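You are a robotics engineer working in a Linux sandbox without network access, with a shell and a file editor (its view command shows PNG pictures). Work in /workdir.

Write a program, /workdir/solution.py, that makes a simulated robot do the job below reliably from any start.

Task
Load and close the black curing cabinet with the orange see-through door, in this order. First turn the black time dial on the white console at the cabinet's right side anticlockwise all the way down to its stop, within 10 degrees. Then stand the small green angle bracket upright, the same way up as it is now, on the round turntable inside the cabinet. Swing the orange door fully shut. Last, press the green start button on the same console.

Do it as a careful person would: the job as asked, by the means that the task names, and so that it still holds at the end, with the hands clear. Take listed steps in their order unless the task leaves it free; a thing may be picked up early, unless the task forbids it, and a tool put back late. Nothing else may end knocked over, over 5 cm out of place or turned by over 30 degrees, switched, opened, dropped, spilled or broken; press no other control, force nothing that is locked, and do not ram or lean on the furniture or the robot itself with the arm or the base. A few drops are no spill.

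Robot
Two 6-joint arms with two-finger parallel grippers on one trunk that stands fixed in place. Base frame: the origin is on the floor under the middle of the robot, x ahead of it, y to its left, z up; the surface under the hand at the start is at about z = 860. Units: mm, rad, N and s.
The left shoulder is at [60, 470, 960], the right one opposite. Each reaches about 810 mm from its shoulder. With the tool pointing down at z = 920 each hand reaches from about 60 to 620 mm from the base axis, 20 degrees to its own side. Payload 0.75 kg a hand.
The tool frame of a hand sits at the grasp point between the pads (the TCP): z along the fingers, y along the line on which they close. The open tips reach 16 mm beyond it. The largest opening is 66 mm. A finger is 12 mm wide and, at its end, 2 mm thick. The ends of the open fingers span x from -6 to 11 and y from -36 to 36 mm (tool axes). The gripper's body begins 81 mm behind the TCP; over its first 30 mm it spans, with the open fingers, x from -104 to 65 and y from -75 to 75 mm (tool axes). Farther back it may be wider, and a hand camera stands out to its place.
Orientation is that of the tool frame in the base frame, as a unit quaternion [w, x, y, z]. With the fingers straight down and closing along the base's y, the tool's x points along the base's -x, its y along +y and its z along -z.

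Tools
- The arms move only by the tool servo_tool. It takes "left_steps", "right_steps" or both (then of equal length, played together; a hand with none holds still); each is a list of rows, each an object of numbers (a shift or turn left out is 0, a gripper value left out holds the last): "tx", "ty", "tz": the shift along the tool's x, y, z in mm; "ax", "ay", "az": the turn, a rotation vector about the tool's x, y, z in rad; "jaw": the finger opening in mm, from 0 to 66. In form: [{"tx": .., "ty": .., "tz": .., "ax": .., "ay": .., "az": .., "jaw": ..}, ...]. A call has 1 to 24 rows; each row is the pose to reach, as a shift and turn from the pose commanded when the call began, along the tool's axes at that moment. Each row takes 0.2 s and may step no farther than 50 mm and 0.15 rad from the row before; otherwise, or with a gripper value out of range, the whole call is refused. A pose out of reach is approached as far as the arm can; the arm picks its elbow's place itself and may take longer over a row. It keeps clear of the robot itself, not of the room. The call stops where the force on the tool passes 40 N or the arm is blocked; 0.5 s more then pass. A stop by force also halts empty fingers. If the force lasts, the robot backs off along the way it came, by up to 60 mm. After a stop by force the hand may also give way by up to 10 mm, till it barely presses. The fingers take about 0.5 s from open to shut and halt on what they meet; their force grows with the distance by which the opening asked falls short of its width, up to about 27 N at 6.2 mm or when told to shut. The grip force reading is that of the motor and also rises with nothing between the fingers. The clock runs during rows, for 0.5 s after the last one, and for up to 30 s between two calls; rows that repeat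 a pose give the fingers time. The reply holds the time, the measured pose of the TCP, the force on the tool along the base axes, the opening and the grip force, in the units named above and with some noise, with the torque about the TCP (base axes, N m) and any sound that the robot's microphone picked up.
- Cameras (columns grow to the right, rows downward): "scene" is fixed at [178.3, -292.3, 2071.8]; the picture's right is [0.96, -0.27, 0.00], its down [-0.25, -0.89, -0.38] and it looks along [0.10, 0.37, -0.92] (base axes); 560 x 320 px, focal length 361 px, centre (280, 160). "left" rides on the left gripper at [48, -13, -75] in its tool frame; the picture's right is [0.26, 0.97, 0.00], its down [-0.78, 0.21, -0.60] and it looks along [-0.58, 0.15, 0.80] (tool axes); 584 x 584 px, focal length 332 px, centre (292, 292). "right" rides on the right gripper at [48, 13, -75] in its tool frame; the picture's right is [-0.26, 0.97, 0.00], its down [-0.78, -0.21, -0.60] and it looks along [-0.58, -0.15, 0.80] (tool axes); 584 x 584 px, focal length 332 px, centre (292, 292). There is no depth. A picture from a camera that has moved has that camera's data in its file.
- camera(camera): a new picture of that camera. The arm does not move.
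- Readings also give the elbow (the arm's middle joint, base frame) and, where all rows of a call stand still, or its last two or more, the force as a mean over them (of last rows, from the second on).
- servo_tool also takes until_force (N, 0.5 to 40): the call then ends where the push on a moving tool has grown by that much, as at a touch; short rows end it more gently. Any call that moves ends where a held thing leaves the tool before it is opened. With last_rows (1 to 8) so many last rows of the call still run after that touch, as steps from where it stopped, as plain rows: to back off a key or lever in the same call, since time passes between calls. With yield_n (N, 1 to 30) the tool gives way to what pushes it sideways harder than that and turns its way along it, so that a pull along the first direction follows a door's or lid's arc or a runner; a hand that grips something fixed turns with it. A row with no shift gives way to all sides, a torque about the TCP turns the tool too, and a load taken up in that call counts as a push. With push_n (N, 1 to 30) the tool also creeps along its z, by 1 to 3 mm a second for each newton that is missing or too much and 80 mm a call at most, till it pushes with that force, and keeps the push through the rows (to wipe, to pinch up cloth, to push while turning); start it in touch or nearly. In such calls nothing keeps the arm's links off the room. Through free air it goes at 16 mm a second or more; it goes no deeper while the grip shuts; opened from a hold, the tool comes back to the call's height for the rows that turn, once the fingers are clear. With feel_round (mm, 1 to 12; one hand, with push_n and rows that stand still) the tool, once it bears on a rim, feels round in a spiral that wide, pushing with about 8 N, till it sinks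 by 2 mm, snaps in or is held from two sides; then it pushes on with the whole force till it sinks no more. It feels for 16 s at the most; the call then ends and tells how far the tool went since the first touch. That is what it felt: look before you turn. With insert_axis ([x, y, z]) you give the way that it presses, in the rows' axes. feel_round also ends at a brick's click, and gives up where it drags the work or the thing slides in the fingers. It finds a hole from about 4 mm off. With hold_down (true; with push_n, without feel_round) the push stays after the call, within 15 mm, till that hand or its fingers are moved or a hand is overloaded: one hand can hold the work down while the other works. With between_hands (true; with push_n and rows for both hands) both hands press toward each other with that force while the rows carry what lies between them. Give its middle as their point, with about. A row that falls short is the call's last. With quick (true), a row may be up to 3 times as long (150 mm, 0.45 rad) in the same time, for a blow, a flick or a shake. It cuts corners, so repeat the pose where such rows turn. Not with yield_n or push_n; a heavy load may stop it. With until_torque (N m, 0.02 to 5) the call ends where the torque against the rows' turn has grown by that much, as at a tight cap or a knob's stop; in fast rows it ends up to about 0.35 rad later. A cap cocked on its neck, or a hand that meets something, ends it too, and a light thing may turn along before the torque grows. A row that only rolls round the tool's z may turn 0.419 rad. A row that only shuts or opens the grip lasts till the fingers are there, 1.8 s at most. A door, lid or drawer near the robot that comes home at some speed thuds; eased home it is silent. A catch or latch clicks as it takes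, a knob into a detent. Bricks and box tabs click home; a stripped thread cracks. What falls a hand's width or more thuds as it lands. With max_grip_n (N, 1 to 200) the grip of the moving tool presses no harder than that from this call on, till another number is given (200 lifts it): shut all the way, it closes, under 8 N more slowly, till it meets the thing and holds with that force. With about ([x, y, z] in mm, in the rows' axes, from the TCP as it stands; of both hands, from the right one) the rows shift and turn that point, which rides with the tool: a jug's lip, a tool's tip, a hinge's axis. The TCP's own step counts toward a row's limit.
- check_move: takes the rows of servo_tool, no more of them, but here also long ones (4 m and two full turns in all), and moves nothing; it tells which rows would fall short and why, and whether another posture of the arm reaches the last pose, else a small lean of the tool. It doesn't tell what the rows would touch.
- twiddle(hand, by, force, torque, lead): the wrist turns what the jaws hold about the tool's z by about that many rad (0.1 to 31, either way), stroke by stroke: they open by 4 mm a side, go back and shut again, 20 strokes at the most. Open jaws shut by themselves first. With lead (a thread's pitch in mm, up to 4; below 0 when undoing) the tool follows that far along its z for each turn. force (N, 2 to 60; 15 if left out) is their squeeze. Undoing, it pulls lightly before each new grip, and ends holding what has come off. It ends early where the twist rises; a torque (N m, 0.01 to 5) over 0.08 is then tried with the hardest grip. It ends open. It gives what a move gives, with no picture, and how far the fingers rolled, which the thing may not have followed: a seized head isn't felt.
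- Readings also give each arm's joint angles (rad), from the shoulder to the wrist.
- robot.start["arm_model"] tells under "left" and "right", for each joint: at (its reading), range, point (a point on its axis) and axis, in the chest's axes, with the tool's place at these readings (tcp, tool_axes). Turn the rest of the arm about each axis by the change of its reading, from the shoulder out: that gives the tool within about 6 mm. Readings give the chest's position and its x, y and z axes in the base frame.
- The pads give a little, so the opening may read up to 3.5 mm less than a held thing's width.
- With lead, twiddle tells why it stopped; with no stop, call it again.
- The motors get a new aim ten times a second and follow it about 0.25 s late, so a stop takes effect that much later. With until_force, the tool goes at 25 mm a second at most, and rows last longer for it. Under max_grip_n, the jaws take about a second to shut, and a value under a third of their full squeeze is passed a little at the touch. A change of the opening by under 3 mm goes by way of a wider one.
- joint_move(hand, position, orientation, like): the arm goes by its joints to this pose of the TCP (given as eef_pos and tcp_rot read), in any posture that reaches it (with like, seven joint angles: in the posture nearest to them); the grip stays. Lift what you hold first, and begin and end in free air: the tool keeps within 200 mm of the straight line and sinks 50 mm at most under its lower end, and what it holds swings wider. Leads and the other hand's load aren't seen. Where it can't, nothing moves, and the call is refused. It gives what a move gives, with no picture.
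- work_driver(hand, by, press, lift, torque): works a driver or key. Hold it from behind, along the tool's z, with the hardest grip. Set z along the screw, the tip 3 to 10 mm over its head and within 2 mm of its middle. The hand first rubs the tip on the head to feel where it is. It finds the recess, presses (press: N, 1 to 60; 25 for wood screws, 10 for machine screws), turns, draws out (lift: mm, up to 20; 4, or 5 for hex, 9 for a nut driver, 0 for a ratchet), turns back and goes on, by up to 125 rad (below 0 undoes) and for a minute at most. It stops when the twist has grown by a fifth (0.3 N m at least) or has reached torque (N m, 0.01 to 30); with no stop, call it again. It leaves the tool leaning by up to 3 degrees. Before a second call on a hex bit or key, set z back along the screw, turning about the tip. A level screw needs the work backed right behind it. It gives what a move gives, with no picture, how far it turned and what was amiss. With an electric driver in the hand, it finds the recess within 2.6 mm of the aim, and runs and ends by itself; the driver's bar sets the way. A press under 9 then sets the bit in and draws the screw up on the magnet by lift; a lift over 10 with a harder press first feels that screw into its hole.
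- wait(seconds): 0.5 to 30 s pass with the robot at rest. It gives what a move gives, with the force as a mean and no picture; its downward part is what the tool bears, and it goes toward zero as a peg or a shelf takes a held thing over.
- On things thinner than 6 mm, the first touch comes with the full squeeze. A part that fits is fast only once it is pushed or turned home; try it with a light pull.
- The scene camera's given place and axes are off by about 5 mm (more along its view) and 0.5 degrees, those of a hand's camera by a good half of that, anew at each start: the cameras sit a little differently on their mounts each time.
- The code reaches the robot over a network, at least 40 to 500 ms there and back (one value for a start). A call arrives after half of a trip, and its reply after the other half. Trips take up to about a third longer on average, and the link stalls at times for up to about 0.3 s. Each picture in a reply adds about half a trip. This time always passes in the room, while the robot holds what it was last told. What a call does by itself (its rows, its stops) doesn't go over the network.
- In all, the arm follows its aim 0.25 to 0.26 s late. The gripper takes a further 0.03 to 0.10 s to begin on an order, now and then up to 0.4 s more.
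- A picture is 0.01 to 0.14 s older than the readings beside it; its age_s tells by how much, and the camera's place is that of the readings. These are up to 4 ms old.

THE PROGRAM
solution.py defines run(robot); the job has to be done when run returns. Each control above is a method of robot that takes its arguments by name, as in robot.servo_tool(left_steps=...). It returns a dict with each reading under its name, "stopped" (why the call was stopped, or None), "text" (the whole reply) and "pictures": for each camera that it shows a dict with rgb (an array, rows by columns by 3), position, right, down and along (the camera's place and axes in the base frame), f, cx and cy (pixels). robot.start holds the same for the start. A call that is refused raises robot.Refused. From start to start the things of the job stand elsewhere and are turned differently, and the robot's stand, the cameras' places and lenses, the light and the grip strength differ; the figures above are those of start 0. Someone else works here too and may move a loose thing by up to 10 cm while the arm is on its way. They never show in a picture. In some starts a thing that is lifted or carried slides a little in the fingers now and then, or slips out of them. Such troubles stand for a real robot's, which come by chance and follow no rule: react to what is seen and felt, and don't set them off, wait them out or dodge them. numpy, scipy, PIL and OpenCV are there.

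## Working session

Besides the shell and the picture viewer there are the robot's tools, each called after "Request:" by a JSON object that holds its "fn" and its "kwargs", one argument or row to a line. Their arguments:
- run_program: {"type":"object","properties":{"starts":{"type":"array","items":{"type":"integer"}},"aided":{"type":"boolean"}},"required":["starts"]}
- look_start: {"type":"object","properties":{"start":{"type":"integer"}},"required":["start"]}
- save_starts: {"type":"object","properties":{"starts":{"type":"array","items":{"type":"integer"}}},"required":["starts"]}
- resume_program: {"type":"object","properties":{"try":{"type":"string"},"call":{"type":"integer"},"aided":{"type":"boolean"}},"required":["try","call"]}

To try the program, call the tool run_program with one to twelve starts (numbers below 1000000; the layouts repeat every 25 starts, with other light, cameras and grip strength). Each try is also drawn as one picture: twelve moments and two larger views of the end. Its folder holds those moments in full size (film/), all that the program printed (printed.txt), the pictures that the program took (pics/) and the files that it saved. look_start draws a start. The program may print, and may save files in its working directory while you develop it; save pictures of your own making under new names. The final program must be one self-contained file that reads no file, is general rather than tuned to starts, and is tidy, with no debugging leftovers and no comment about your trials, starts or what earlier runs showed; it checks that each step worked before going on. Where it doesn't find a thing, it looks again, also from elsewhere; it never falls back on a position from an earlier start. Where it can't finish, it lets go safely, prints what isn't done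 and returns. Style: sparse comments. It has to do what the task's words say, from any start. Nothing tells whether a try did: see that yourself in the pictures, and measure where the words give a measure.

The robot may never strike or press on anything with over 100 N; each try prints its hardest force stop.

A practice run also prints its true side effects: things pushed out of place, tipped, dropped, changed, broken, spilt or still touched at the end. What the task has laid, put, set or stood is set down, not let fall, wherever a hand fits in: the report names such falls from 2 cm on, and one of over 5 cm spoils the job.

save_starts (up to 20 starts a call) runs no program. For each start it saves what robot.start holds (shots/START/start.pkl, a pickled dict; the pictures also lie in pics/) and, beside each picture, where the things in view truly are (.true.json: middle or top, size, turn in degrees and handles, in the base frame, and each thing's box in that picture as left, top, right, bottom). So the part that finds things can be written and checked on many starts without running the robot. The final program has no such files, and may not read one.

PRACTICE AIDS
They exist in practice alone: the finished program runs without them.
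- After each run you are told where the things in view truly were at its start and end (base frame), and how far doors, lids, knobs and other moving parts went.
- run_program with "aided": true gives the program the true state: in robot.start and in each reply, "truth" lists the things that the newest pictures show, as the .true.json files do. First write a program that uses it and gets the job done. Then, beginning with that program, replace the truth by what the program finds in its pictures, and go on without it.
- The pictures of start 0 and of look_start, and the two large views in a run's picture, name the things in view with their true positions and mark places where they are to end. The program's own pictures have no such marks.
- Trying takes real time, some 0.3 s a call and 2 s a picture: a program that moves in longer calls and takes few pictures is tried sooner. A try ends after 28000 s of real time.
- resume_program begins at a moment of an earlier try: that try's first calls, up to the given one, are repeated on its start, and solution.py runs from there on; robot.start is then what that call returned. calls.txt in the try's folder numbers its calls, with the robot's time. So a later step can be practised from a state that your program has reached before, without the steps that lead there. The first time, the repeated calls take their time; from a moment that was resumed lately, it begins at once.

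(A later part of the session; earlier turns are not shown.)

```bash
cd /workdir && cat src/d_cell.py src/b_vision.py
```

```text
CONSOLE = apply(PANEL, (0, 35, 0))
CLUTTER = block((-900, -1500, -200), (900, 1500, 35))
GAZE = np.array([0, -0.34, 0.94])
AMPLE = 20.0


class Cell:
    """What is known of the room, and the ways to move and look about in it."""

    def __init__(self, robot):
        self.robot = robot
        self.arms = [Arm(robot, "right"), Arm(robot, "left")]
        self.cabinet = shift(0, 0, BENCH_HEIGHT)
        self.unexplored = True
        self.door = None
        self.brackets = {}

    def put_cabinet(self, pose):
        self.cabinet = pose
        for arm in self.arms:
            if not arm.sightings:
                arm.origin = inv(pose) @ arm.shoulder

    def by_nearness(self, place):
        return sorted(self.arms, key=lambda arm: norm(arm.origin[:3, 3] - place) - 300 * arm.calibrated)

    def obstacles(self, arm, but=()):
        """All that an arm has to keep off, apart from the level surfaces."""
        blocks = [block((-75, -75, -100), (75, 75, 30), arm.origin)]
        if self.unexplored:
            return blocks + [block((200, -1500, 0), (900, 1500, 260), inv(self.cabinet) @ shift(0, 0, BENCH_HEIGHT))]
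        blocks += FURNITURE + (CONTROLS if "controls" not in but else [])
        if "door" not in but:
            for angle in np.arange(0, 106, 15) * DEG if self.door is None else [self.door]:
                blocks += door_blocks(angle)
        return blocks + [bracket_block(pose) for colour, pose in self.brackets.items() if colour not in but]

    def room(self, arm, joints, jaw=OPEN, but=()):
        """The margin in mm that joint positions leave to the obstacles and to the joints' limits."""
        return np.min([arm.slack(joints), arm.clearance(joints, self.obstacles(arm, but), jaw),
                       arm.clearance(joints, SUPPORTS, jaw, skip=4) + 6], axis=0)

    def path_room(self, arm, path, jaw=OPEN, but=()):
        if arm.slack(path).min() < -2 or np.abs(np.diff(path, axis=0)).max(initial=0) > 0.7:
            return -np.inf
        return self.room(arm, path, jaw, but).min()

    def ways_out(self, arm, joints, blocks):
        """Retreats from a pose that get little closer to anything; from under the cabinet's roof they start level."""
        tool, ways = arm.tool_at(joints), [joints[None]]
        least = min(arm.clearance(joints, blocks, arm.jaw), AMPLE)
        back = -tool[:3, 2] * (1, 1, 0)
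        roofed = in_cabinet(tool[:3, 3]) and tool[Z, 3] < DOOR_TOP
        for away, up in product((0, 90, 190, 300), (15, 70, 160, 280)):
            corner = shift(*0.7 * roofed * away * back) @ tool
            path = arm.solve(np.vstack([between(tool, corner), between(corner, shift(*away * back + (0, 0, up)) @ tool)]))
            if (arm.slack(path).min() > min(arm.slack(joints), 0) - 1 and np.abs(np.diff(path, axis=0)).max() < 0.7
                    and arm.clearance(path, blocks, arm.jaw).min() > least - max(least / 2, 3)):
                ways.append(path)
        return ways

    def route(self, arm, goal):
        """A free joint path to a goal: straight retreats at both ends, joined in free air."""
        other, = (each for each in self.arms if each is not arm)
        blocks = self.obstacles(arm) + other.blocks() + SUPPORTS
        options = []
        for out, back in product(self.ways_out(arm, arm.joints, blocks), self.ways_out(arm, goal, blocks)):
            for stops in ((out[-1], back[-1]), (out[-1], HOME, back[-1])):
                middle = np.vstack([sweep(*pair) for pair in zip(stops, stops[1:])])
                options.append((len(out) + len(back) + len(middle), middle, np.vstack([out, middle, back[::-1]])))
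        best = (0, None)
        for _, middle, path in sorted(options, key=lambda option: option[0]):
            margin = arm.clearance(middle, blocks + [CLUTTER], arm.jaw).min()
            if margin > AMPLE + arm.doubt:
                return path
            if margin > best[0]:
                best = (margin, path)
        if best[1] is None:
            raise Trouble(f"the {arm.side} arm has no free way")
        return best[1]

    def park(self, arm):
        if np.abs(arm.joints - HOME).max() > 0.12:
            arm.follow(self.route(arm, HOME))

    def go(self, arm, goal):
        for other in self.arms:
            if other is not arm:
                self.park(other)
        arm.follow(self.route(arm, goal))

    def viewpoints(self, arm, place, ranges, rolls=(0,)):
        """Joint positions in free air from which the hand's camera sees a place beyond its fingers."""
        turn, pitch, roll, far = np.array(list(product(range(-90, 91, 15), range(45, 106, 15), rolls, ranges))).T
        tools = pointing(arm.bearing(place) + turn * DEG, pitch * DEG, roll * DEG)
        tools[:, :3, 3] = place - (tools[:, :3, :3] @ apply(arm.mount, np.outer(far, GAZE))[..., None])[..., 0]
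        joints = arm.solve(tools)
        good = (arm.slack(joints) > 8) & (abs(joints[:, 3]) < 1.7)
        if not self.unexplored:
            rays = place + ((tools @ arm.mount)[:, None, :3, 3] - place) * np.linspace(0.25, 1, 16)[:, None]
            leaf = [] if self.door is None else door_blocks(self.door)[:1]
            good &= distance(rays, FURNITURE + leaf).min(1) > 12
        joints = joints[good]
        return joints[arm.clearance(joints, self.obstacles(arm) + SUPPORTS + [CLUTTER]) > AMPLE + 5 + arm.doubt]

    def look(self, place, ranges=(220, 280, 350, 430), arms=None, side=(0, 0, 1)):
        """A close view of a place, from about the given side, and the arm that took it; or None twice."""
        place = np.asarray(place, float)
        for arm in arms or self.by_nearness(place):
            options = self.viewpoints(arm, place, ranges)
            if len(options):
                rays = (arm.tool_at(options) @ arm.mount)[:, :3, 3] - place
                far = norm(rays, axis=1)
                cost = far / 150 - 2.5 * rays @ side / far + np.abs(options - arm.joints).max(1) / 2
                arm.jaw = OPEN
                self.go(arm, options[cost.argmin()])
                return arm.view(), arm
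        return None, None

    def scene_view(self, picture=None):
        picture = picture or self.robot.camera(camera="scene")["pictures"]["scene"]
        return View(picture, inv(self.cabinet) @ camera_pose(picture))

    def display_hints(self):
        """Places in the base frame that may hold the console: where a display glows, then all along the bench."""
        start = self.robot.start["pictures"]
        for picture in start.values():
            view = self.scene_view(picture)
            yield from apply(self.cabinet, np.reshape(view.display_places(), (-1, 3)))
        yield from apply(self.cabinet, np.reshape(self.scene_view().display_places(), (-1, 3)))
        for x, y in product((560, 420, 700), (-280, 60, -600, 400, 700)):
            yield np.array([x, y, BENCH_HEIGHT + 100])

    def find_console(self):
        for arm in self.arms:
            arm.rear_up(335)
        middle = apply(PANEL, (np.mean(DISPLAY[:2]), np.mean(DISPLAY[2:]), 0))
        for hint in self.display_hints():
            view, arm = self.look(apply(inv(self.cabinet), hint), ranges=(340, 400, 470, 550))
            for place in apply(self.cabinet, np.reshape(view.display_places() if view else [], (-1, 3))):
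                self.put_cabinet(shift(*(place - middle)[:2], BENCH_HEIGHT))
                view.pose = arm.tool @ arm.mount
                if arm.learn(view):
                    self.put_cabinet(arm.shoulder @ inv(arm.origin))
                    self.unexplored = False
                    return
        raise Trouble("the console was not found")

    def calibrate(self, arm):
        """Views the console from postures as unlike each other as possible."""
        if arm.calibrated:
            return
        options = self.viewpoints(arm, CONSOLE, (210, 270, 340), rolls=(-35, 0, 35))
        rays = apply(inv(PANEL), (arm.tool_at(options) @ arm.mount)[:, :3, 3]) - (0, 35, 0)
        options = options[rays[:, Z] > 0.72 * norm(rays, axis=1)]
        seen, tried = 0, [sighting[0] for sighting in arm.sightings] or [arm.joints]
        while seen < 4:
            if len(tried) > 9 or not len(options):
                raise Trouble(f"the {arm.side} hand gets no good view of the console")
            novelty = norm((options[:, None] - tried) * (3, 2, 2, 1, 1.5, 1), axis=2).min(1)
            tried.append(options[(novelty - 0.3 * norm(options - arm.joints, axis=1)).argmax()])
            arm.jaw = OPEN
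            self.go(arm, tried[-1])
            seen += arm.learn(arm.view())
        arm.calibrated = True
        self.put_cabinet(arm.shoulder @ inv(arm.origin))

    def measure_door(self):
        """Finds the door's angle in a view of its face."""
        expected = self.door
        for guess in ([] if expected is None else [expected]) + [70 * DEG, 10 * DEG, 100 * DEG]:
            place, normal = apply(door_pose(guess), (0, -130, 120)), door_pose(guess)[:3, 0]
            arm = self.by_nearness(place)[0]
            side = normal * np.sign(normal @ (arm.origin[:3, 3] - place)) * 0.7 + (0, 0, 0.7)
            view, _ = self.look(place, (350, 410, 470), side=side)
            angle = view and view.door_angle()
            if angle is not None:
                self.door = max(angle, 0.0)
                return view
        raise Trouble("the door was not found")


def outline(left, right, bottom, top, counts, bright_side, height):
    """Rows of x, y, outward normal, the normal's bright side and the edge's low and high z."""
    rows = []
    for part in np.linspace(0.06, 0.94, counts[0]):
        x = left + part * (right - left)
        rows += [(x, bottom, 0, -1), (x, top, 0, 1)]
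    for part in np.linspace(0.06, 0.94, counts[1]):
        y = bottom + part * (top - bottom)
        rows += [(left, y, -1, 0), (right, y, 1, 0)]
    return [row + (bright_side, 0, height) for row in rows]


def ring(x, radius, count, low, high):
    return [(x + radius * np.cos(a), radius * np.sin(a), np.cos(a), np.sin(a), 1, low, high)
            for a in np.arange(count) * 2 * np.pi / count]


CONSOLE_EDGES = np.array(outline(*FACE, (36, 24), -1, 0) + outline(*DISPLAY, (28, 8), 1, 0.2)
                         + outline(*SWITCH_PLATE, (5, 5), 1, 0.7) + ring(0, 13.65, 24, 0, 7.9)
                         + ring(BUTTON[X], 9, 16, 1.2, 7.1))

MASK_INSET = 0.8

# A finger at +y, measured from its inner face: its silhouette's edges with their outward sides, and its hull.
FINGER_EDGES = (((9.1, 2.7, 15.4), (15.3, 15.6, -15), (1, 0, 0.2), 12),
                ((9.1, -0.2, 15.4), (-0.3, -0.2, 15.4), (0, 0, 1), 6),
                ((-0.3, -0.2, 15.4), (-11.5, 2.9, -15), (-1, 0, 0.2), 12))
FINGER_HULL = np.array([(x, y, z) for z, xs, ys in ((15.6, (-0.5, 9.3), (-0.3, 3)), (-15, (-11.5, 15.5), (-0.3, 16)),
                                                    (-48, (-24, 23), (-0.3, 32)), (-66, (-26, 21), (-0.3, 32)))
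                        for x in xs for y in ys])


def on_finger(points, jaw, side):
    return (np.asarray(points, float) + (0, jaw / 2, 0)) * (1, side, 1)


def console_edges(eye):
    flat, normal = CONSOLE_EDGES[:, :2], CONSOLE_EDGES[:, 2:4]
    faces_away = ((flat - eye[:2]) * normal).sum(1) > 0
    zero = np.zeros(len(flat))
    return (np.c_[flat, np.where(faces_away, CONSOLE_EDGES[:, 6], CONSOLE_EDGES[:, 5])],
            np.c_[-normal[:, 1], normal[:, 0], zero], np.c_[normal * CONSOLE_EDGES[:, 4:5], zero])


def finger_edges(jaw):
    rows = []
    for side, (first, last, outward, count) in product((1, -1), FINGER_EDGES):
        first, last = on_finger(first, jaw, side), on_finger(last, jaw, side)
        rows += [(first + part * (last - first), (last - first) / norm(last - first), outward)
                 for part in np.linspace(0.12, 0.88, count)]
    return tuple(np.array(column, float) for column in zip(*rows))


def camera_pose(picture):
    axes = np.c_[picture["right"], picture["down"], picture["along"]]
    return pose_of(Rotation.from_matrix(axes).as_rotvec(), picture["position"])


def tint(rgb, name):
    """How strongly each pixel has a colour; 1 is just enough."""
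    red, green, blue = np.moveaxis(np.log(cv2.GaussianBlur(rgb.astype(np.float32), (0, 0), 0.8) + 2), -1, 0)
    if name == "green":
        return (green - np.maximum(red, blue)) / 0.19
    if name == "yellow":
        return (green - blue) / 0.47 * (red > green - 0.05) * (red < green + 0.4)
    if name == "orange":
        return np.minimum((red - green) / 0.19, (red - blue) / 0.29)
    return np.minimum((blue - red) / 0.17, (green - red) / 0.14) * (abs(blue - green - 0.14) < 0.19) * (blue > 4.9)


def same_text(one, other):
    both = ~np.isnan(one + other)
    return np.corrcoef(one[both], other[both])[0, 1] > 0.72


class View:
    """A picture with its camera's pose; blind marks what the fingers hide."""

    def __init__(self, picture, pose):
        self.rgb = np.ascontiguousarray(picture["rgb"])
        self.pose = pose
        self.focal = picture["f"]
        self.centre = np.array([picture["cx"], picture["cy"]]) - 0.5
        self.blind = np.zeros(self.rgb.shape[:2], np.uint8)

    def project(self, points, pose=None):
        seen = apply(inv(self.pose if pose is None else pose), points)
        return seen[..., :2] / np.maximum(seen[..., 2:], 5) * self.focal + self.centre

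    def at_height(self, pixel, height):
        ray = self.pose[:3, :3] @ np.r_[(pixel - self.centre) / self.focal, 1]
        return self.pose[:3, 3] + ray * (height - self.pose[Z, 3]) / min(ray[Z], -1e-3)

    def scale_at(self, point):
        return self.focal / max(apply(inv(self.pose), point)[Z], 5)

    def cover(self, pixels):
        mask = np.zeros_like(self.blind)
        cv2.fillConvexPoly(mask, cv2.convexHull(np.round(np.clip(pixels, -2e4, 2e4)).astype(np.int32)), 1)
        return mask

    def hide_fingers(self, mount, jaw):
        hidden = sum(self.cover(self.project(on_finger(FINGER_HULL, jaw, side), mount)) for side in (1, -1))
        self.blind = cv2.dilate(hidden, np.ones((9, 9), np.uint8))

    def sample(self, image, pixels, outside=np.nan):
        return map_coordinates(image, [pixels[..., 1], pixels[..., 0]], order=1, cval=outside)

    def shows(self, pixels):
        return self.sample(self.blind.astype(np.float32), pixels, 1.0) < 0.01

    def blobs(self, mask, gap=3):
        mask = cv2.morphologyEx(mask.astype(np.uint8), cv2.MORPH_CLOSE, np.ones((gap, gap), np.uint8))
        count, labels, stats, middles = cv2.connectedComponentsWithStats(mask)
        return [(stats[i, cv2.CC_STAT_AREA], middles[i], labels == i) for i in range(1, count)
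                if stats[i, cv2.CC_STAT_AREA] >= 12]

    def find_steps(self, grey, pixels, normals, reach):
        """The strongest dark-to-bright step along each normal: its offset and its height."""
        wide = 3 if reach < 5 else 5
        along = np.arange(-2 * reach - wide, 2 * reach + wide + 1) / 2
        profile = self.sample(grey, pixels[:, None] + normals[:, None] * along[:, None])
        total = np.cumsum(np.nan_to_num(profile), 1)
        step = (total[:, 2 * wide:] - 2 * total[:, wide:-wide] + total[:, :-2 * wide]) / wide
        along = along[wide:-wide] + 0.25
        best = np.clip((step * (1 - 0.3 * (along / reach) ** 2)).argmax(1), 1, len(along) - 2)
        before, peak, after = (step[np.arange(len(best)), best + k] for k in (-1, 0, 1))
        fine = np.clip((before - after) / (2 * np.minimum(before - 2 * peak + after, -1e-6)), -1, 1)
        return along[best] + fine / 2, np.where(np.isnan(profile).any(1), 0, peak)

    def fit_edges(self, grey, edges, pose, spread):
        """Refines a camera pose on a model's edges. Gives it with its information, hits and visible edges."""
        first, prior = pose, np.diag(1 / np.square(spread))
        for reach in (22, 12, 6, 3, 2):
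            points, tangents, bright = edges(pose[:3, 3])
            pixels = self.project(points, pose)
            normals = (self.project(points + tangents, pose) - pixels)[:, ::-1] * (-1, 1)
            normals /= norm(normals, axis=1, keepdims=True) + 1e-9
            normals *= np.sign(((self.project(points + bright, pose) - pixels) * normals).sum(1, keepdims=True))
            offset, height = self.find_steps(grey, pixels, normals, reach)
            found = pixels + normals * offset[:, None]
            usable = (height > 25) & self.shows(found)
            for count in range(7):
                miss = ((self.project(points, pose) - found) * normals).sum(1)
                seen = apply(inv(pose), points)
                depth = np.maximum(seen[:, 2:], 5)
                slope = np.c_[normals, -(normals * seen[:, :2]).sum(1) / depth[:, 0]] * self.focal / depth
                slope = slope @ pose[:3, :3].T
                jacobian = np.c_[np.cross(slope, points - pose[:3, 3]), -slope]
                scale = max(reach / 3 * 0.75 ** count, 0.4)
                weight = usable / (1 + (miss / scale) ** 2) ** 2 / scale ** 2
                information = jacobian.T @ (jacobian * weight[:, None]) + prior
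                pull = jacobian.T @ (weight * miss) + prior @ difference(pose, first)
                pose = nudge(pose, -np.linalg.solve(information, pull))
        return pose, information, (usable & (abs(miss) < 1)).sum(), self.shows(pixels).sum()

    def fit_mount(self, mount, jaw):
        """The camera's pose on the tool as the fingertips show it, and the share of their edges seen."""
        grey = cv2.GaussianBlur(np.minimum(self.rgb.max(2), 110).astype(np.float32), (0, 0), 0.6)
        edges = finger_edges(jaw)
        fits = [self.fit_edges(grey, lambda eye: edges, nudge(mount, np.array([0, 0, 0, x, y, 0])),
                               [1e-4] * 3 + [4] * 3) for x, y in ((0, 0), (3, 3), (3, -3), (-3, 3), (-3, -3))]
        pose, _, hits, _ = max(fits, key=lambda fit: fit[2])
        return pose, hits / len(edges[0])

    def fit_console(self):
        """The camera's pose before the console's face and its covariance, or None."""
        grey = cv2.GaussianBlur(self.rgb.min(2).astype(np.float32), (0, 0), 0.6)
        expected = inv(PANEL) @ self.pose
        best = None
        for x, y in sorted(product(range(-48, 49, 16), range(-32, 33, 16)), key=norm):
            fit = self.fit_edges(grey, console_edges, shift(x, y, 0) @ expected, [0.06] * 3 + [30] * 3)
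            if best is None or fit[2] > best[2]:
                best = fit
            if best[2] > max(0.75 * best[3], 100):
                break
        pose, information, hits, visible = best
        if hits < max(0.6 * visible, 90) or norm(difference(pose, expected)[:3]) > 0.25:
            return None
        return pose, inv(information)

    def display_places(self):
        """Where a lit display may be, likeliest first."""
        height = apply(PANEL, (0, 59, 0))[Z]
        found = []
        for area, middle, _ in self.blobs(tint(self.rgb, "cyan") > 1, gap=max(3, self.rgb.shape[0] // 50)):
            place = self.at_height(middle, height)
            size = area / self.scale_at(place) ** 2
            if 150 < size < 6000:
                found.append((size, place))
        return [place for _, place in sorted(found, key=lambda item: -item[0])]

    def dial_angle(self):
        """The white pointer's angle, clockwise from up, or None."""
        angles = np.arange(-180, 180) * DEG
        along = np.linspace(4.5, 11.5, 6)
        poses = PANEL @ spin(Z, -angles)

        def shade(x, y):
            pixels = self.project(apply(poses, np.c_[np.full(6, x), y, np.full(6, RIB_TOP)]))
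            return np.where(self.shows(pixels), self.sample(grey, pixels), np.nan).mean(1)

        grey = self.rgb.min(2).astype(np.float32)
        dark = np.max([shade(-2.9, along), shade(2.9, along), shade(0, 3 - along)], axis=0)
        contrast = np.nan_to_num(shade(0, along) - dark)
        if contrast.max() < 35:
            return None
        strong = np.maximum(contrast - 0.6 * contrast.max(), 0)
        return np.angle((strong * np.exp(1j * angles)).sum())

    def display(self):
        """The display as seen from straight ahead, one pixel a millimetre, and NaN where it is hidden."""
        x, y = np.meshgrid(np.arange(DISPLAY[0] + 2, DISPLAY[1] - 2), np.arange(DISPLAY[3] - 2, DISPLAY[2] + 2, -1))
        pixels = self.project(apply(PANEL, np.dstack([x, y, np.zeros_like(x)])))
        return np.where(self.shows(pixels), self.sample(self.rgb[..., 1].astype(np.float32), pixels), np.nan)

    def door_angle(self):
        """The angle at which the door covers the orange pixels best, or None."""
        vote = np.where(self.blind, 0, np.where(tint(self.rgb, "orange") > 1, 1, -1))
        leaf = list(product((0, 6), np.linspace(0, -DOOR_WIDTH, 12), np.linspace(DOOR_BOTTOM, DOOR_TOP, 12)))
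        angles = np.arange(-3, 110, 0.5) * DEG
        scores = []
        for points in apply(door_pose(angles), leaf):
            points = points[apply(inv(self.pose), points)[:, Z] > 25]
            scores.append(vote[self.cover(self.project(points)) > 0].sum() if len(points) else 0)
        return angles[np.argmax(scores)] if max(scores) > 2000 else None

    def bracket_places(self, colour):
        """Places of bracket-sized patches on the bench or in the cabinet, biggest first."""
        found = []
        for area, middle, _ in self.blobs(tint(self.rgb, colour) > 1):
            place = self.at_height(middle, 16)
            if in_cabinet(place):
                place = self.at_height(middle, PLATE[Z] + 16)
            size = area / self.scale_at(place) ** 2
            on_bench = BENCH_EDGE - 30 < place[X] < -25 or (place[X] < 60 and -230 < place[Y] < -125)
            if 150 < size < 6000 and (on_bench and abs(place[Y]) < 700 or in_cabinet(place) and place[X] < 200):
                found.append((size, place))
        return [place for _, place in sorted(found, key=lambda item: -item[0])]

    def bracket_outline(self, colour, place, within):
        """Points on the unhidden convex outline of the patch nearest to a place, or None."""
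        strength, scale, pixel = tint(self.rgb, colour) * (self.blind == 0), self.scale_at(place), self.project(place)
        near = [(norm(middle - pixel), patch) for area, middle, patch in self.blobs(strength > 1)
                if area > 450 * scale ** 2 and norm(middle - pixel) < within * scale]
        if not near:
            return None
        _, patch = min(near, key=lambda item: item[0])
        pieces = self.blobs(patch & (strength > 0.48 * np.median(strength[patch])))
        patch = np.any([piece for area, _, piece in pieces if area > 15 * scale ** 2], axis=0).astype(np.uint8)
        corners = cv2.convexHull(cv2.findNonZero(patch))[:, 0].astype(float)
        corners = np.vstack([corners, corners[:1]])
        run = np.r_[0, np.cumsum(norm(np.diff(corners, axis=0), axis=1))]
        stops = np.linspace(0, run[-1], 80, endpoint=False)
        points = np.c_[np.interp(stops, run, corners[:, 0]), np.interp(stops, run, corners[:, 1])]
        hidden = cv2.dilate(self.blind, np.ones((5, 5), np.uint8), borderValue=1).astype(np.float32)
        gap = cv2.distanceTransform(1 - patch, cv2.DIST_L2, 3)
        points = points[(self.sample(hidden, points, 1.0) < 0.01) & (self.sample(gap, points) < 3 * scale)]
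        if len(points) > 24 and in_cabinet(place):
            # The bright metal mirrors the bracket's foot, so only its upper part counts.
            up = self.project(place + (0, 0, 1)) - pixel
            heights = points @ up / (up @ up)
            points = points[heights > heights.max() - 36]
        return points if len(points) > (12 if in_cabinet(place) else 28) else None

    def fit_bracket(self, points, pose, spread):
        """Fits a bracket's silhouette, free by spread along its own axes. Gives the pose and the miss in mm."""
        scale = self.scale_at(pose[:3, 3])
        middle = shift(0, 0, 16)

        def moved(change):
            return pose @ middle @ pose_of(change[:3], change[3:]) @ inv(middle)

        def misses(values):
            corners = self.project(apply(moved(values[:6] * spread), BRACKET))
            hull = corners[cv2.convexHull(corners.astype(np.float32), returnPoints=False)[:, 0]]
            normals = (np.roll(hull, -1, 0) - hull)[:, ::-1] * (1, -1)
            normals /= norm(normals, axis=1, keepdims=True) + 1e-9
            outside = ((points @ normals.T - (hull * normals).sum(1)).max(1) + MASK_INSET * (1 + values[6])) / scale
            return np.r_[0.6 * outside / (1 + outside ** 2) ** 0.25, values]

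        fit = least_squares(misses, np.zeros(7), max_nfev=25, ftol=1e-3, diff_step=1e-3)
        return moved(fit.x[:6] * spread), np.sqrt(2 * fit.cost / len(points)) / 0.6

    def find_bracket(self, colour, place, within):
        """The best fitting pose of a bracket that rests near a place and its miss, or None."""
        points = self.bracket_outline(colour, place, within)
        if points is None:
            return None
        floor = place[Z] - 16
        x, y, _ = self.at_height((points.min(0) + points.max(0)) / 2, place[Z] + 6 * in_cabinet(place))
        spread = np.array([0.005, 0.005, 0.6, 25, 25, 1])
        fits = [self.fit_bracket(points, shift(x, y, floor) @ spin(Z, heading), spread)
                for heading in np.arange(12) * 30 * DEG]
        return min(fits, key=lambda fit: fit[1])
```

```bash
cd /workdir && cat src/e_job.py
```

```text
Grasp = namedtuple("Grasp", "pose jaw widths lifts")
Plan = namedtuple("Plan", "worth room arm grasp goal poses")

# A bracket is lifted by its two ends. Where there is no room for that, it is first dragged by its foot.
GRASPS = [Grasp(shift(6, 0, 16.5) @ pointing(yaw * DEG, pitch * DEG) @ inv(PAD), OPEN, (45.5, 53), True)
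          for yaw in (0, 180) for pitch in (43, 50, 65, 88)]
DRAGS = [Grasp(shift(0, -side * back, 14.5) @ pointing(side * 90 * DEG, pitch * DEG) @ inv(PAD), 56.0, (24, 39), False)
         for side in (1, -1) for pitch, back in ((56, 8), (47, 8), (90, 0), (115, -8), (124, -8))]
DRAG_STEPS = ((0, -65), (0, 65), (0, -100), (0, 100), (-40, -55), (-40, 55), (-65, 0))
STAND_OFFS = (75, 40)
ON_TURNTABLE = np.array([shift(*PLATE + (x, y, 0)) @ spin(Z, heading * DEG) for heading in range(0, 360, 10)
                         for x, y in ((0, 0), (-12, 0), (-24, 0), (-18, -12), (-18, 12), (-30, 14), (-30, -14))])
ON_BENCH = np.array([shift(-140, y, 0) @ spin(Z, heading * DEG)
                     for y in (200, 130, 65, 10, -60) for heading in range(0, 360, 30)])
DOORWAY = -85.0
SWEEP_RADIUS = DOOR_WIDTH + 40


def into_panel(place, roll=0.0, lean=0.0):
    """A tool that points into the console's face, rolled clockwise and leaning about its own y."""
    return PANEL @ shift(*place) @ spin(Z, -roll - 90 * DEG) @ spin(X, np.pi) @ spin(Y, lean)


def floor_under(place):
    if norm(place[:2] - PLATE[:2]) < 88:
        return PLATE[Z]
    return 12.0 if in_cabinet(place) and place[X] > -27 else 0.0


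def resting(pose):
    return shift(*pose[:2, 3], floor_under(pose[:3, 3])) @ spin(Z, heading_of(pose))


def on_turntable(pose):
    return norm(pose[:2, 3] - PLATE[:2]) < 45


def carry_ways(start, goal, lifts):
    """Chains of bracket poses that lead low over the surfaces from one place to another, with their costs."""
    def at(pose, x, y, z):
        return shift(x, y, z) @ spin(Z, heading_of(pose))

    def doorways(pose):
        if not in_cabinet(pose[:3, 3]):
            return [[]]
        return [[at(pose, DOORWAY, pose[Y, 3] + aside, PLATE[Z] + 14)] for aside in (0, -50, 40)]

    if not lifts:
        yield between(start, goal), 0
        return
    for lift in (20, 52):
        first, last = (at(pose, *pose[:2, 3], max(floor_under(pose[:3, 3]) + 14, lift)) for pose in (start, goal))
        detour = nudge(first, difference(last, first) / 2)
        detour[X, 3] = -170
        ways = [[]] if in_cabinet(start[:3, 3]) and in_cabinet(goal[:3, 3]) else [
            out + middle + back for out, middle, back in product(doorways(start), ([], [detour]), doorways(goal))]
        for way in ways:
            stops = [start, first, *way, last, goal]
            yield np.vstack([between(*pair) for pair in zip(stops, stops[1:])]), (lift - 20) / 5


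class Job(Cell):
    def __init__(self, robot):
        super().__init__(robot)
        self.taken_from = {}
        self.texts = {}
        self.carried = None
        self.pressed = False

    def read_console(self, arm):
        """The dial's angle and the display."""
        for ranges in ((215, 260), (260, 310), (320, 380, 450)):
            view, _ = self.look(CONSOLE, ranges, [arm], side=PANEL[:3, 2])
            if view and arm.learn(view):
                angle, display = view.dial_angle(), view.display()
                if angle is not None and np.isnan(display).mean() < 0.3:
                    return angle, display
        raise Trouble("the console could not be read")

    def plan_twist(self, arm, angle):
        """The best margin and the tool's poses for taking the dial from an angle to just past its stop."""
        options = []
        for lean in np.arange(-24, 25, 6) * DEG:
            turn = into_panel((0, 0, RIB_TOP - 1.5), np.linspace(angle, DIAL_STOP - 4 * DEG, 30), lean) @ inv(PAD)
            away = shift(*PANEL[:3, 2] * 35)
            poses = np.vstack([between(away @ turn[0], turn[0]), turn, between(turn[-1], away @ turn[-1])])
            room = self.path_room(arm, arm.solve(poses), 34, but=["controls"])
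            options.append((min(room, 8) - 12 * abs(lean), room, turn))
        return max(options, key=lambda option: option[0])[1:]

    def turn_dial(self):
        arm = max(self.by_nearness(CONSOLE), key=lambda each: min(self.plan_twist(each, -DIAL_STOP)[0], -15))
        self.calibrate(arm)
        out = PANEL[:3, 2]
        for _ in range(5):
            angle, _ = self.read_console(arm)
            if angle < DIAL_STOP + 5 * DEG:
                return
            room, turn = self.plan_twist(arm, angle)
            if room < -5:
                raise Trouble("the dial is out of reach")
            with self.recovering(arm):
                arm.jaw = 34.0
                self.go(arm, arm.solve(shift(*out * 35) @ turn[0]))
                arm.slide(shift(*out * 18) @ turn[0])
                arm.settle(shift(*out * 18) @ turn[0])
                arm.slide(turn[0], speed=8)
                arm.settle(turn[0])
                arm.grip(0)
                if 3 < arm.width < 30:
                    arm.follow(arm.solve(turn), speed=12, touching=True)
                arm.grip(34)
                arm.slide(shift(*out * 35) @ arm.tool)
        raise Hopeless("the dial did not stay at its stop")

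    def spot_bracket(self, view, colour, near, within):
        """Notes and gives the pose of an upright bracket in a view, or None."""
        fit = view.find_bracket(colour, np.r_[near[:2], floor_under(near) + 16], within)
        if fit is None or fit[1] > 1.6:
            return None
        self.brackets[colour] = resting(fit[0])
        return self.brackets[colour]

    def bracket_hints(self, colour):
        if colour in self.brackets:
            yield self.brackets[colour][:3, 3] + (0, 0, 16)
        else:
            yield from self.scene_view(self.robot.start["pictures"]["scene"]).bracket_places(colour)
        for arm in self.arms:
            self.park(arm)
        yield from self.scene_view().bracket_places(colour)
        yield from np.array([(-130, y, 16) for y in (0, 130, -130, 260, -260, -390, -520)] + [PLATE + (0, 0, 16)])

    def inspect(self, colour, place):
        for ranges in ((220, 280, 350), (300, 400)):
            view, _ = self.look(place, ranges)
            pose = view and self.spot_bracket(view, colour, place, 50)
            if pose is not None:
                return pose
        return None

    def locate(self, colour):
        for hint in self.bracket_hints(colour):
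            view, _ = self.look(hint)
            for place in view.bracket_places(colour) if view else []:
                pose = self.spot_bracket(view, colour, place, 50) if norm(place - hint) < 60 else None
                pose = self.inspect(colour, place) if pose is None else pose
                if pose is not None:
                    return pose
        raise Trouble(f"the {colour} bracket was not found standing upright")

    def plan_move(self, colour, start, goals, costs, choices=None, approach=True):
        """The best way to take a bracket to one of the goals with one of the arms and grasps, or None."""
        options = []
        for arm, grasp in choices or product(self.arms, GRASPS):
            tool, bound = start @ grasp.pose, AMPLE
            if approach:
                way_in = arm.solve(between(tool @ shift(0, 0, -STAND_OFFS[0]), tool))
                bound = min(bound, self.path_room(arm, way_in, grasp.jaw, [colour]))
            if bound > 0:
                rooms = np.minimum(self.room(arm, arm.solve(goals @ grasp.pose), grasp.jaw, [colour]), bound)
                cost = costs + 2 * np.abs(wrap(heading_of(goals) - heading_of(start)))
                options += [(rooms[i] - cost[i], cost[i], arm, grasp, goals[i]) for i in np.flatnonzero(rooms > 0)]
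        best = None
        for bound, cost, arm, grasp, goal in sorted(options, key=lambda option: -option[0])[:80]:
            if best and best.worth > bound - 2:
                break
            for poses, extra in carry_ways(start, goal, grasp.lifts):
                path = arm.solve(poses @ grasp.pose)
                room = min(self.path_room(arm, path, grasp.widths[1], [colour]), bound + cost)
                if room > 0:
                    load = apply(poses[6:-6], [(0, 10, 18), (0, -10, 18)])
                    room = min(room, distance(load, self.obstacles(arm, [colour])).min(initial=99) - 18)
                if room > 0 and (best is None or room - cost - extra > best.worth):
                    best = Plan(room - cost - extra, room, arm, grasp, goal, poses)
                if best and best.worth > bound - 2:
                    break
        return best

    def plan_delivery(self, colour, start, goals, costs):
        """Plans the move to a goal or, failing a good one, a first leg along the bench that leads to one."""
        best = self.plan_move(colour, start, goals, costs)
        nearby = np.array([shift(x, y, 0) @ start for x, y in DRAG_STEPS
                           if start[X, 3] + x > BENCH_EDGE + 45 and not in_cabinet(start[:3, 3])])
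        for spots, grasps in ((ON_BENCH, GRASPS), (nearby, DRAGS)):
            if best and best.room > (7 if grasps is GRASPS else 3):
                break
            legs = (self.plan_move(colour, start, spot[None], np.zeros(1), product(self.arms, grasps)) for spot in spots)
            for leg in sorted(filter(None, legs), key=lambda leg: -leg.worth):
                to_beat = best.room + 3 if best else 0
                onward = to_beat < min(leg.room, 15) and self.plan_move(colour, leg.goal, goals, costs)
                if onward and onward.room > to_beat:
                    best = leg._replace(room=min(leg.room, onward.room))
                elif best is None and not leg.grasp.lifts:
                    best = leg._replace(room=0)
        if best is None:
            raise Trouble(f"no way was found to move the {colour} bracket")
        return best

    def pick(self, colour, plan):
        arm, grasp, pose = plan.arm, plan.grasp, self.brackets[colour]
        arm.jaw = OPEN
        for far in STAND_OFFS:
            target = pose @ grasp.pose @ shift(0, 0, -far)
            if far == STAND_OFFS[0]:
                self.go(arm, arm.solve(target))
            else:
                arm.slide(target)
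                arm.settle(target)
            expected, pose = pose, self.spot_bracket(arm.view(), colour, pose[:3, 3], 60)
            if pose is None or norm(difference(pose, expected) / ([0.3] * 3 + [25] * 3)) > 1:
                raise Trouble("the bracket is not where it was")
        self.taken_from.setdefault(colour, pose)
        target = pose @ grasp.pose
        arm.jaw = grasp.jaw
        arm.slide(target @ shift(0, 0, -26))
        arm.settle(target @ shift(0, 0, -26))
        arm.slide(target, speed=8)
        arm.settle(target)
        arm.grip(0, max_grip_n=200 if grasp.lifts else 10)
        for _ in range(3):
            if not grasp.lifts and arm.width > grasp.widths[1]:
                arm.slide(shift(0, 0, 2) @ arm.tool, speed=1, touching=True)
        if not grasp.widths[0] < arm.width < grasp.widths[1]:
            raise Trouble("the grasp missed")
        # The closing fingers centre the bracket and turn it square to them.
        held = inv(pose) @ arm.tool
        across = np.cross(held[:3, 1], grasp.pose[:3, 1])
        arm.held = nudge(held, np.r_[across, grasp.pose[:3, 1] * (grasp.pose[:3, 1] @ (grasp.pose - held)[:3, 3])])
        return arm.tool @ inv(arm.held)

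    def check_hold(self, arm, colour):
        """Updates how the bracket sits in the fingers."""
        view, expected = arm.view(), arm.tool @ inv(arm.held)
        if arm.width < 1:
            raise Trouble("the bracket is not in the hand")
        points = view.bracket_outline(colour, apply(expected, (0, 0, 16)), 45)
        if points is not None:
            pose, miss = view.fit_bracket(points, expected, np.array([0.03, 0.12, 0.03, 7, 1.5, 7]))
            if miss < 0.8:
                arm.held = inv(pose) @ arm.tool
            return miss

    def deliver(self, colour, plan):
        arm, goal = plan.arm, plan.goal
        start, self.carried = self.pick(colour, plan), colour
        choice = arm, plan.grasp._replace(pose=arm.held)
        poses = (self.plan_move(colour, start, goal[None], np.zeros(1), [choice], approach=False) or plan).poses
        if plan.grasp.lifts:
            self.carry(arm, colour, poses[:np.flatnonzero(poses[:, Z, 3] > goal[Z, 3] + 11)[-1] + 1])
            self.set_down(arm, colour, goal)
        else:
            arm.follow(arm.solve(poses @ arm.held), speed=8, touching=True)
        self.brackets[colour] = goal
        self.release(arm, plan.grasp.jaw)
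        self.back_off(arm, 70)
        return self.spot_bracket(arm.view(), colour, goal[:3, 3], 50)

    def carry(self, arm, colour, poses):
        """Takes the bracket along its way, checking the hold before the cabinet's sill and at the end."""
        outside = np.flatnonzero(poses[:, X, 3] < DOORWAY + 1)
        for part in np.split(poses, outside[-1:] + 1 if in_cabinet(poses[-1, :3, 3]) else []):
            path = arm.solve(part @ arm.held)
            if self.path_room(arm, path, arm.width, [colour]) < -4:
                raise Trouble("the bracket sits badly in the fingers")
            arm.follow(np.vstack([sweep(arm.joints, path[0]), path]), speed=20)
            self.check_hold(arm, colour)

    def set_down(self, arm, colour, goal):
        """Levels the bracket if the hand has room for that, and lowers it till it rests."""
        level = shift(0, 0, 6) @ goal @ arm.held
        if self.room(arm, arm.solve(level), arm.width, [colour]) > 2:
            arm.slide(level, speed=4)
        for height in (2, 1, 0):
            gap = apply(arm.tool @ inv(arm.held), BRACKET)[:, Z].min() - goal[Z, 3]
            if gap > height + 2:
                arm.slide(shift(0, 0, height - gap) @ arm.tool, speed=4)

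    def release(self, arm, jaw):
        arm.held, arm.jaw, arm.aim = None, jaw, None
        arm.send([{"jaw": float(opening)} for opening in np.linspace(min(arm.width + 4, jaw), jaw, 4)])

    def back_off(self, arm, far):
        """Draws the hand back along its fingers, but level under the cabinet's roof."""
        back = -arm.tool[:3, 2] * (1, 1, 0 if arm.tool[X, 3] > 0 and in_cabinet(arm.tool[:3, 3]) else 1)
        arm.slide(shift(0, 0, 5) @ arm.tool, speed=5)
        arm.slide(shift(*back * far / norm(back)) @ arm.tool)
        arm.grip(OPEN)

    def let_go(self, arm):
        """Lowers what the hand still holds, opens it and draws it back."""
        if arm.held is not None:
            pose = arm.tool @ inv(arm.held)
            self.brackets[self.carried] = resting(pose)
            if arm.width > 2:
                with suppress(Trouble):
                    arm.slide(shift(0, 0, resting(pose)[Z, 3] - pose[Z, 3]) @ arm.tool, speed=6, touching=True)
        if arm.jaw == 0 and arm.width > 2:
            with suppress(Trouble):
                self.release(arm, min(arm.width + 22, OPEN))
        arm.held = None
        with suppress(Trouble):
            self.back_off(arm, 45)

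    @contextmanager
    def recovering(self, arm):
        try:
            yield
        except (Trouble, self.robot.Refused) as trouble:
            print(f"Trying again: {trouble}.")
            self.let_go(arm)

    def move_bracket(self, colour, goals, costs, arrived):
        pose = None
        for _ in range(9):
            pose = self.locate(colour) if pose is None else pose
            if arrived(pose):
                return
            plan, pose = self.plan_delivery(colour, pose, goals, costs), None
            if not plan.arm.calibrated:
                self.calibrate(plan.arm)
                self.measure_door()
                continue
            with self.recovering(plan.arm):
                pose = self.deliver(colour, plan)
        raise Hopeless(f"the {colour} bracket did not get to its place")

    def in_sweep(self, place):
        x, y, _ = apply(inv(door_pose(self.door)), place)
        return np.hypot(x, y) < SWEEP_RADIUS and x > 0 and not in_cabinet(place) and place[X] < HINGE[X]

    def survey(self):
        """Finds a spare bracket that stands in the door's way, looking from the door's inner side."""
        self.brackets.pop("yellow", None)
        for part in (0.7, 0.3):
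            if self.door * part > 15 * DEG:
                door = door_pose(self.door * part)
                view, _ = self.look(apply(door, (0, -150, 16)), (330, 400, 470), side=door[:3, 0] * 0.4 + (0, 0, 0.9))
                if any(self.in_sweep(place) and self.inspect("yellow", place) is not None
                       for place in (view.bracket_places("yellow") if view else [])):
                    return

    def load_bracket(self):
        self.measure_door()
        self.survey()
        self.move_bracket("green", ON_TURNTABLE, norm(ON_TURNTABLE[:, :3, 3] - PLATE, axis=1) / 8, on_turntable)

    def clear_sweep(self):
        self.measure_door()
        self.survey()
        if "yellow" in self.brackets and self.in_sweep(self.brackets["yellow"][:3, 3]):
            spots = ON_BENCH[[not self.in_sweep(spot[:3, 3]) for spot in ON_BENCH]]
            self.move_bracket("yellow", spots, norm(spots[:, :3, 3] - self.brackets["yellow"][:3, 3], axis=1) / 30,
                              lambda pose: not self.in_sweep(pose[:3, 3]))

    def put_back(self):
        if "yellow" in self.taken_from:
            home = self.taken_from["yellow"]
            self.move_bracket("yellow", home[None], np.zeros(1),
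                              lambda pose: norm(difference(pose, home) / ([15 * DEG] * 3 + [20] * 3)) < 1)

    def door_pushes(self, arm, overrun):
        """Ways to push the door with shut fingertips: the angle reached, the margin and the joint path."""
        for (radius, height), pitch, square in product(((175, 220), (125, 205), (80, 205)), (20, 40, 60),
                                                       (0.25, 0.6, 1)):
            lead = 30 if arm.calibrated else 50
            angles = np.linspace(self.door + lead / radius, -overrun / radius if arm.calibrated else 20 * DEG, 50)
            tips = apply(door_pose(angles), (-TIP_RADIUS, -radius, height))
            bearing = arm.bearing(tips)
            tools = pointing(bearing + square * wrap(-angles - bearing), pitch * DEG)
            tools[:, :3, 3] = tips
            path = arm.solve(tools @ inv(FINGERTIP))
            doors = inv(door_pose(np.minimum(angles, self.door)))
            centres, radii = arm.balls(path, 0, skip=3)
            room = np.min([arm.slack(path), arm.clearance(path, self.obstacles(arm, ["door"]) + SUPPORTS, 0, skip=3) - arm.doubt,
                           (distance(apply(doors, centres), DOOR) - radii).min(1) - 2 - 0.7 * arm.doubt], 0)
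            good = (room > 2) & ((doors @ tools)[:, X, 2] > 0.42) & (np.abs(np.gradient(path, axis=0)).max(1) < 0.3)
            count = np.argmin(np.r_[good, False])
            if count and angles[count - 1] < max(self.door - 12 * DEG, 0):
                yield angles[count - 1], min(room[:count].min(), AMPLE) + radius / 15, path[:count]

    def shut_door(self):
        self.clear_sweep()
        reader = self.by_nearness(CONSOLE)[0]
        if "open" not in self.texts:
            _, self.texts["open"] = self.read_console(reader)
        overrun = 2
        for _ in range(7):
            pushes = [(arm, *push) for arm in self.arms for push in self.door_pushes(arm, overrun)]
            if not pushes:
                waiting = [arm for arm in self.arms if not arm.calibrated]
                if not waiting:
                    raise Trouble("the door is out of reach")
                self.calibrate(waiting[0])
                continue
            arm, end, _, path = max(pushes, key=lambda push: push[2] + (100 if push[1] < 0 else -push[1] / DEG))
            before = self.door
            with self.recovering(arm):
                arm.jaw = 0.0
                self.go(arm, path[0])
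                arm.follow(path, speed=11, touching=True)
                self.door = max(end, 0)
                outward = -door_pose(self.door)[:3, 0] - arm.tool[:3, 2]
                arm.slide(shift(*outward * 25) @ arm.tool)
            self.measure_door()
            if self.door > max(before - 4 * DEG, 3 * DEG):
                raise Hopeless("the door is blocked")
            if end < 0 and self.door < 3 * DEG:
                self.door = 0.0
                _, self.texts["shut"] = self.read_console(reader)
                if not same_text(self.texts["shut"], self.texts["open"]):
                    return
            overrun += 3 * (end < 0)
        raise Hopeless("the door did not stay shut")

    def press_start(self):
        arm = self.by_nearness(CONSOLE)[0]
        self.calibrate(arm)
        options = []
        for roll, lean in product(np.arange(-90, 91, 45) * DEG, np.arange(-20, 21, 10) * DEG):
            tool = into_panel(BUTTON + (0, 0, TIP_RADIUS), roll, lean) @ inv(FINGERTIP)
            path = arm.solve(between(shift(*PANEL[:3, 2] * 35) @ tool, tool))
            room = min(arm.slack(path).min(), arm.clearance(path, self.obstacles(arm) + SUPPORTS, 0, skip=2).min())
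            options.append((min(room, 8) - 10 * abs(lean) - abs(roll), tool))
        tool, out = max(options, key=lambda option: option[0])[1], PANEL[:3, 2]
        for force in (10, 16, 24):
            if self.started(arm):
                return
            with self.recovering(arm):
                arm.jaw = 0.0
                self.go(arm, arm.solve(shift(*out * 35) @ tool))
                arm.slide(shift(*out * 16) @ tool)
                arm.settle(shift(*out * 16) @ tool)
                arm.slide(shift(*out * 5) @ tool, speed=5)
                self.pressed = True
                with suppress(Trouble):
                    arm.slide(shift(*out * -force * 0.55) @ tool, speed=1, touching=True, until_force=force)
                arm.slide(shift(*out * 35) @ tool)
        if not self.started(arm):
            raise Hopeless("the cabinet did not start")

    def started(self, arm):
        return self.pressed and not same_text(self.read_console(arm)[1], self.texts["shut"])


def persist(step, errors):
    for _ in range(2):
        try:
            return step()
        except errors as trouble:
            print(f"Trying again: {trouble}.")
    return step()


def run(robot):
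    job = Job(robot)
    errors = (Trouble, robot.Refused)
    steps = [("find the console", job.find_console), ("turn the dial down", job.turn_dial),
             ("stand the green bracket on the turntable", job.load_bracket), ("shut the door", job.shut_door),
             ("put back what stood in the door's way", job.put_back), ("press start", job.press_start)]
    try:
        while steps:
            persist(steps[0][1], errors)
            steps.pop(0)
    except (Hopeless, *errors) as trouble:
        print(f"Giving up: {trouble}. Not done: {'; '.join(name for name, _ in steps)}.")
    for arm in job.arms:
        with suppress(*errors):
            persist(partial(job.park, arm), errors)
```

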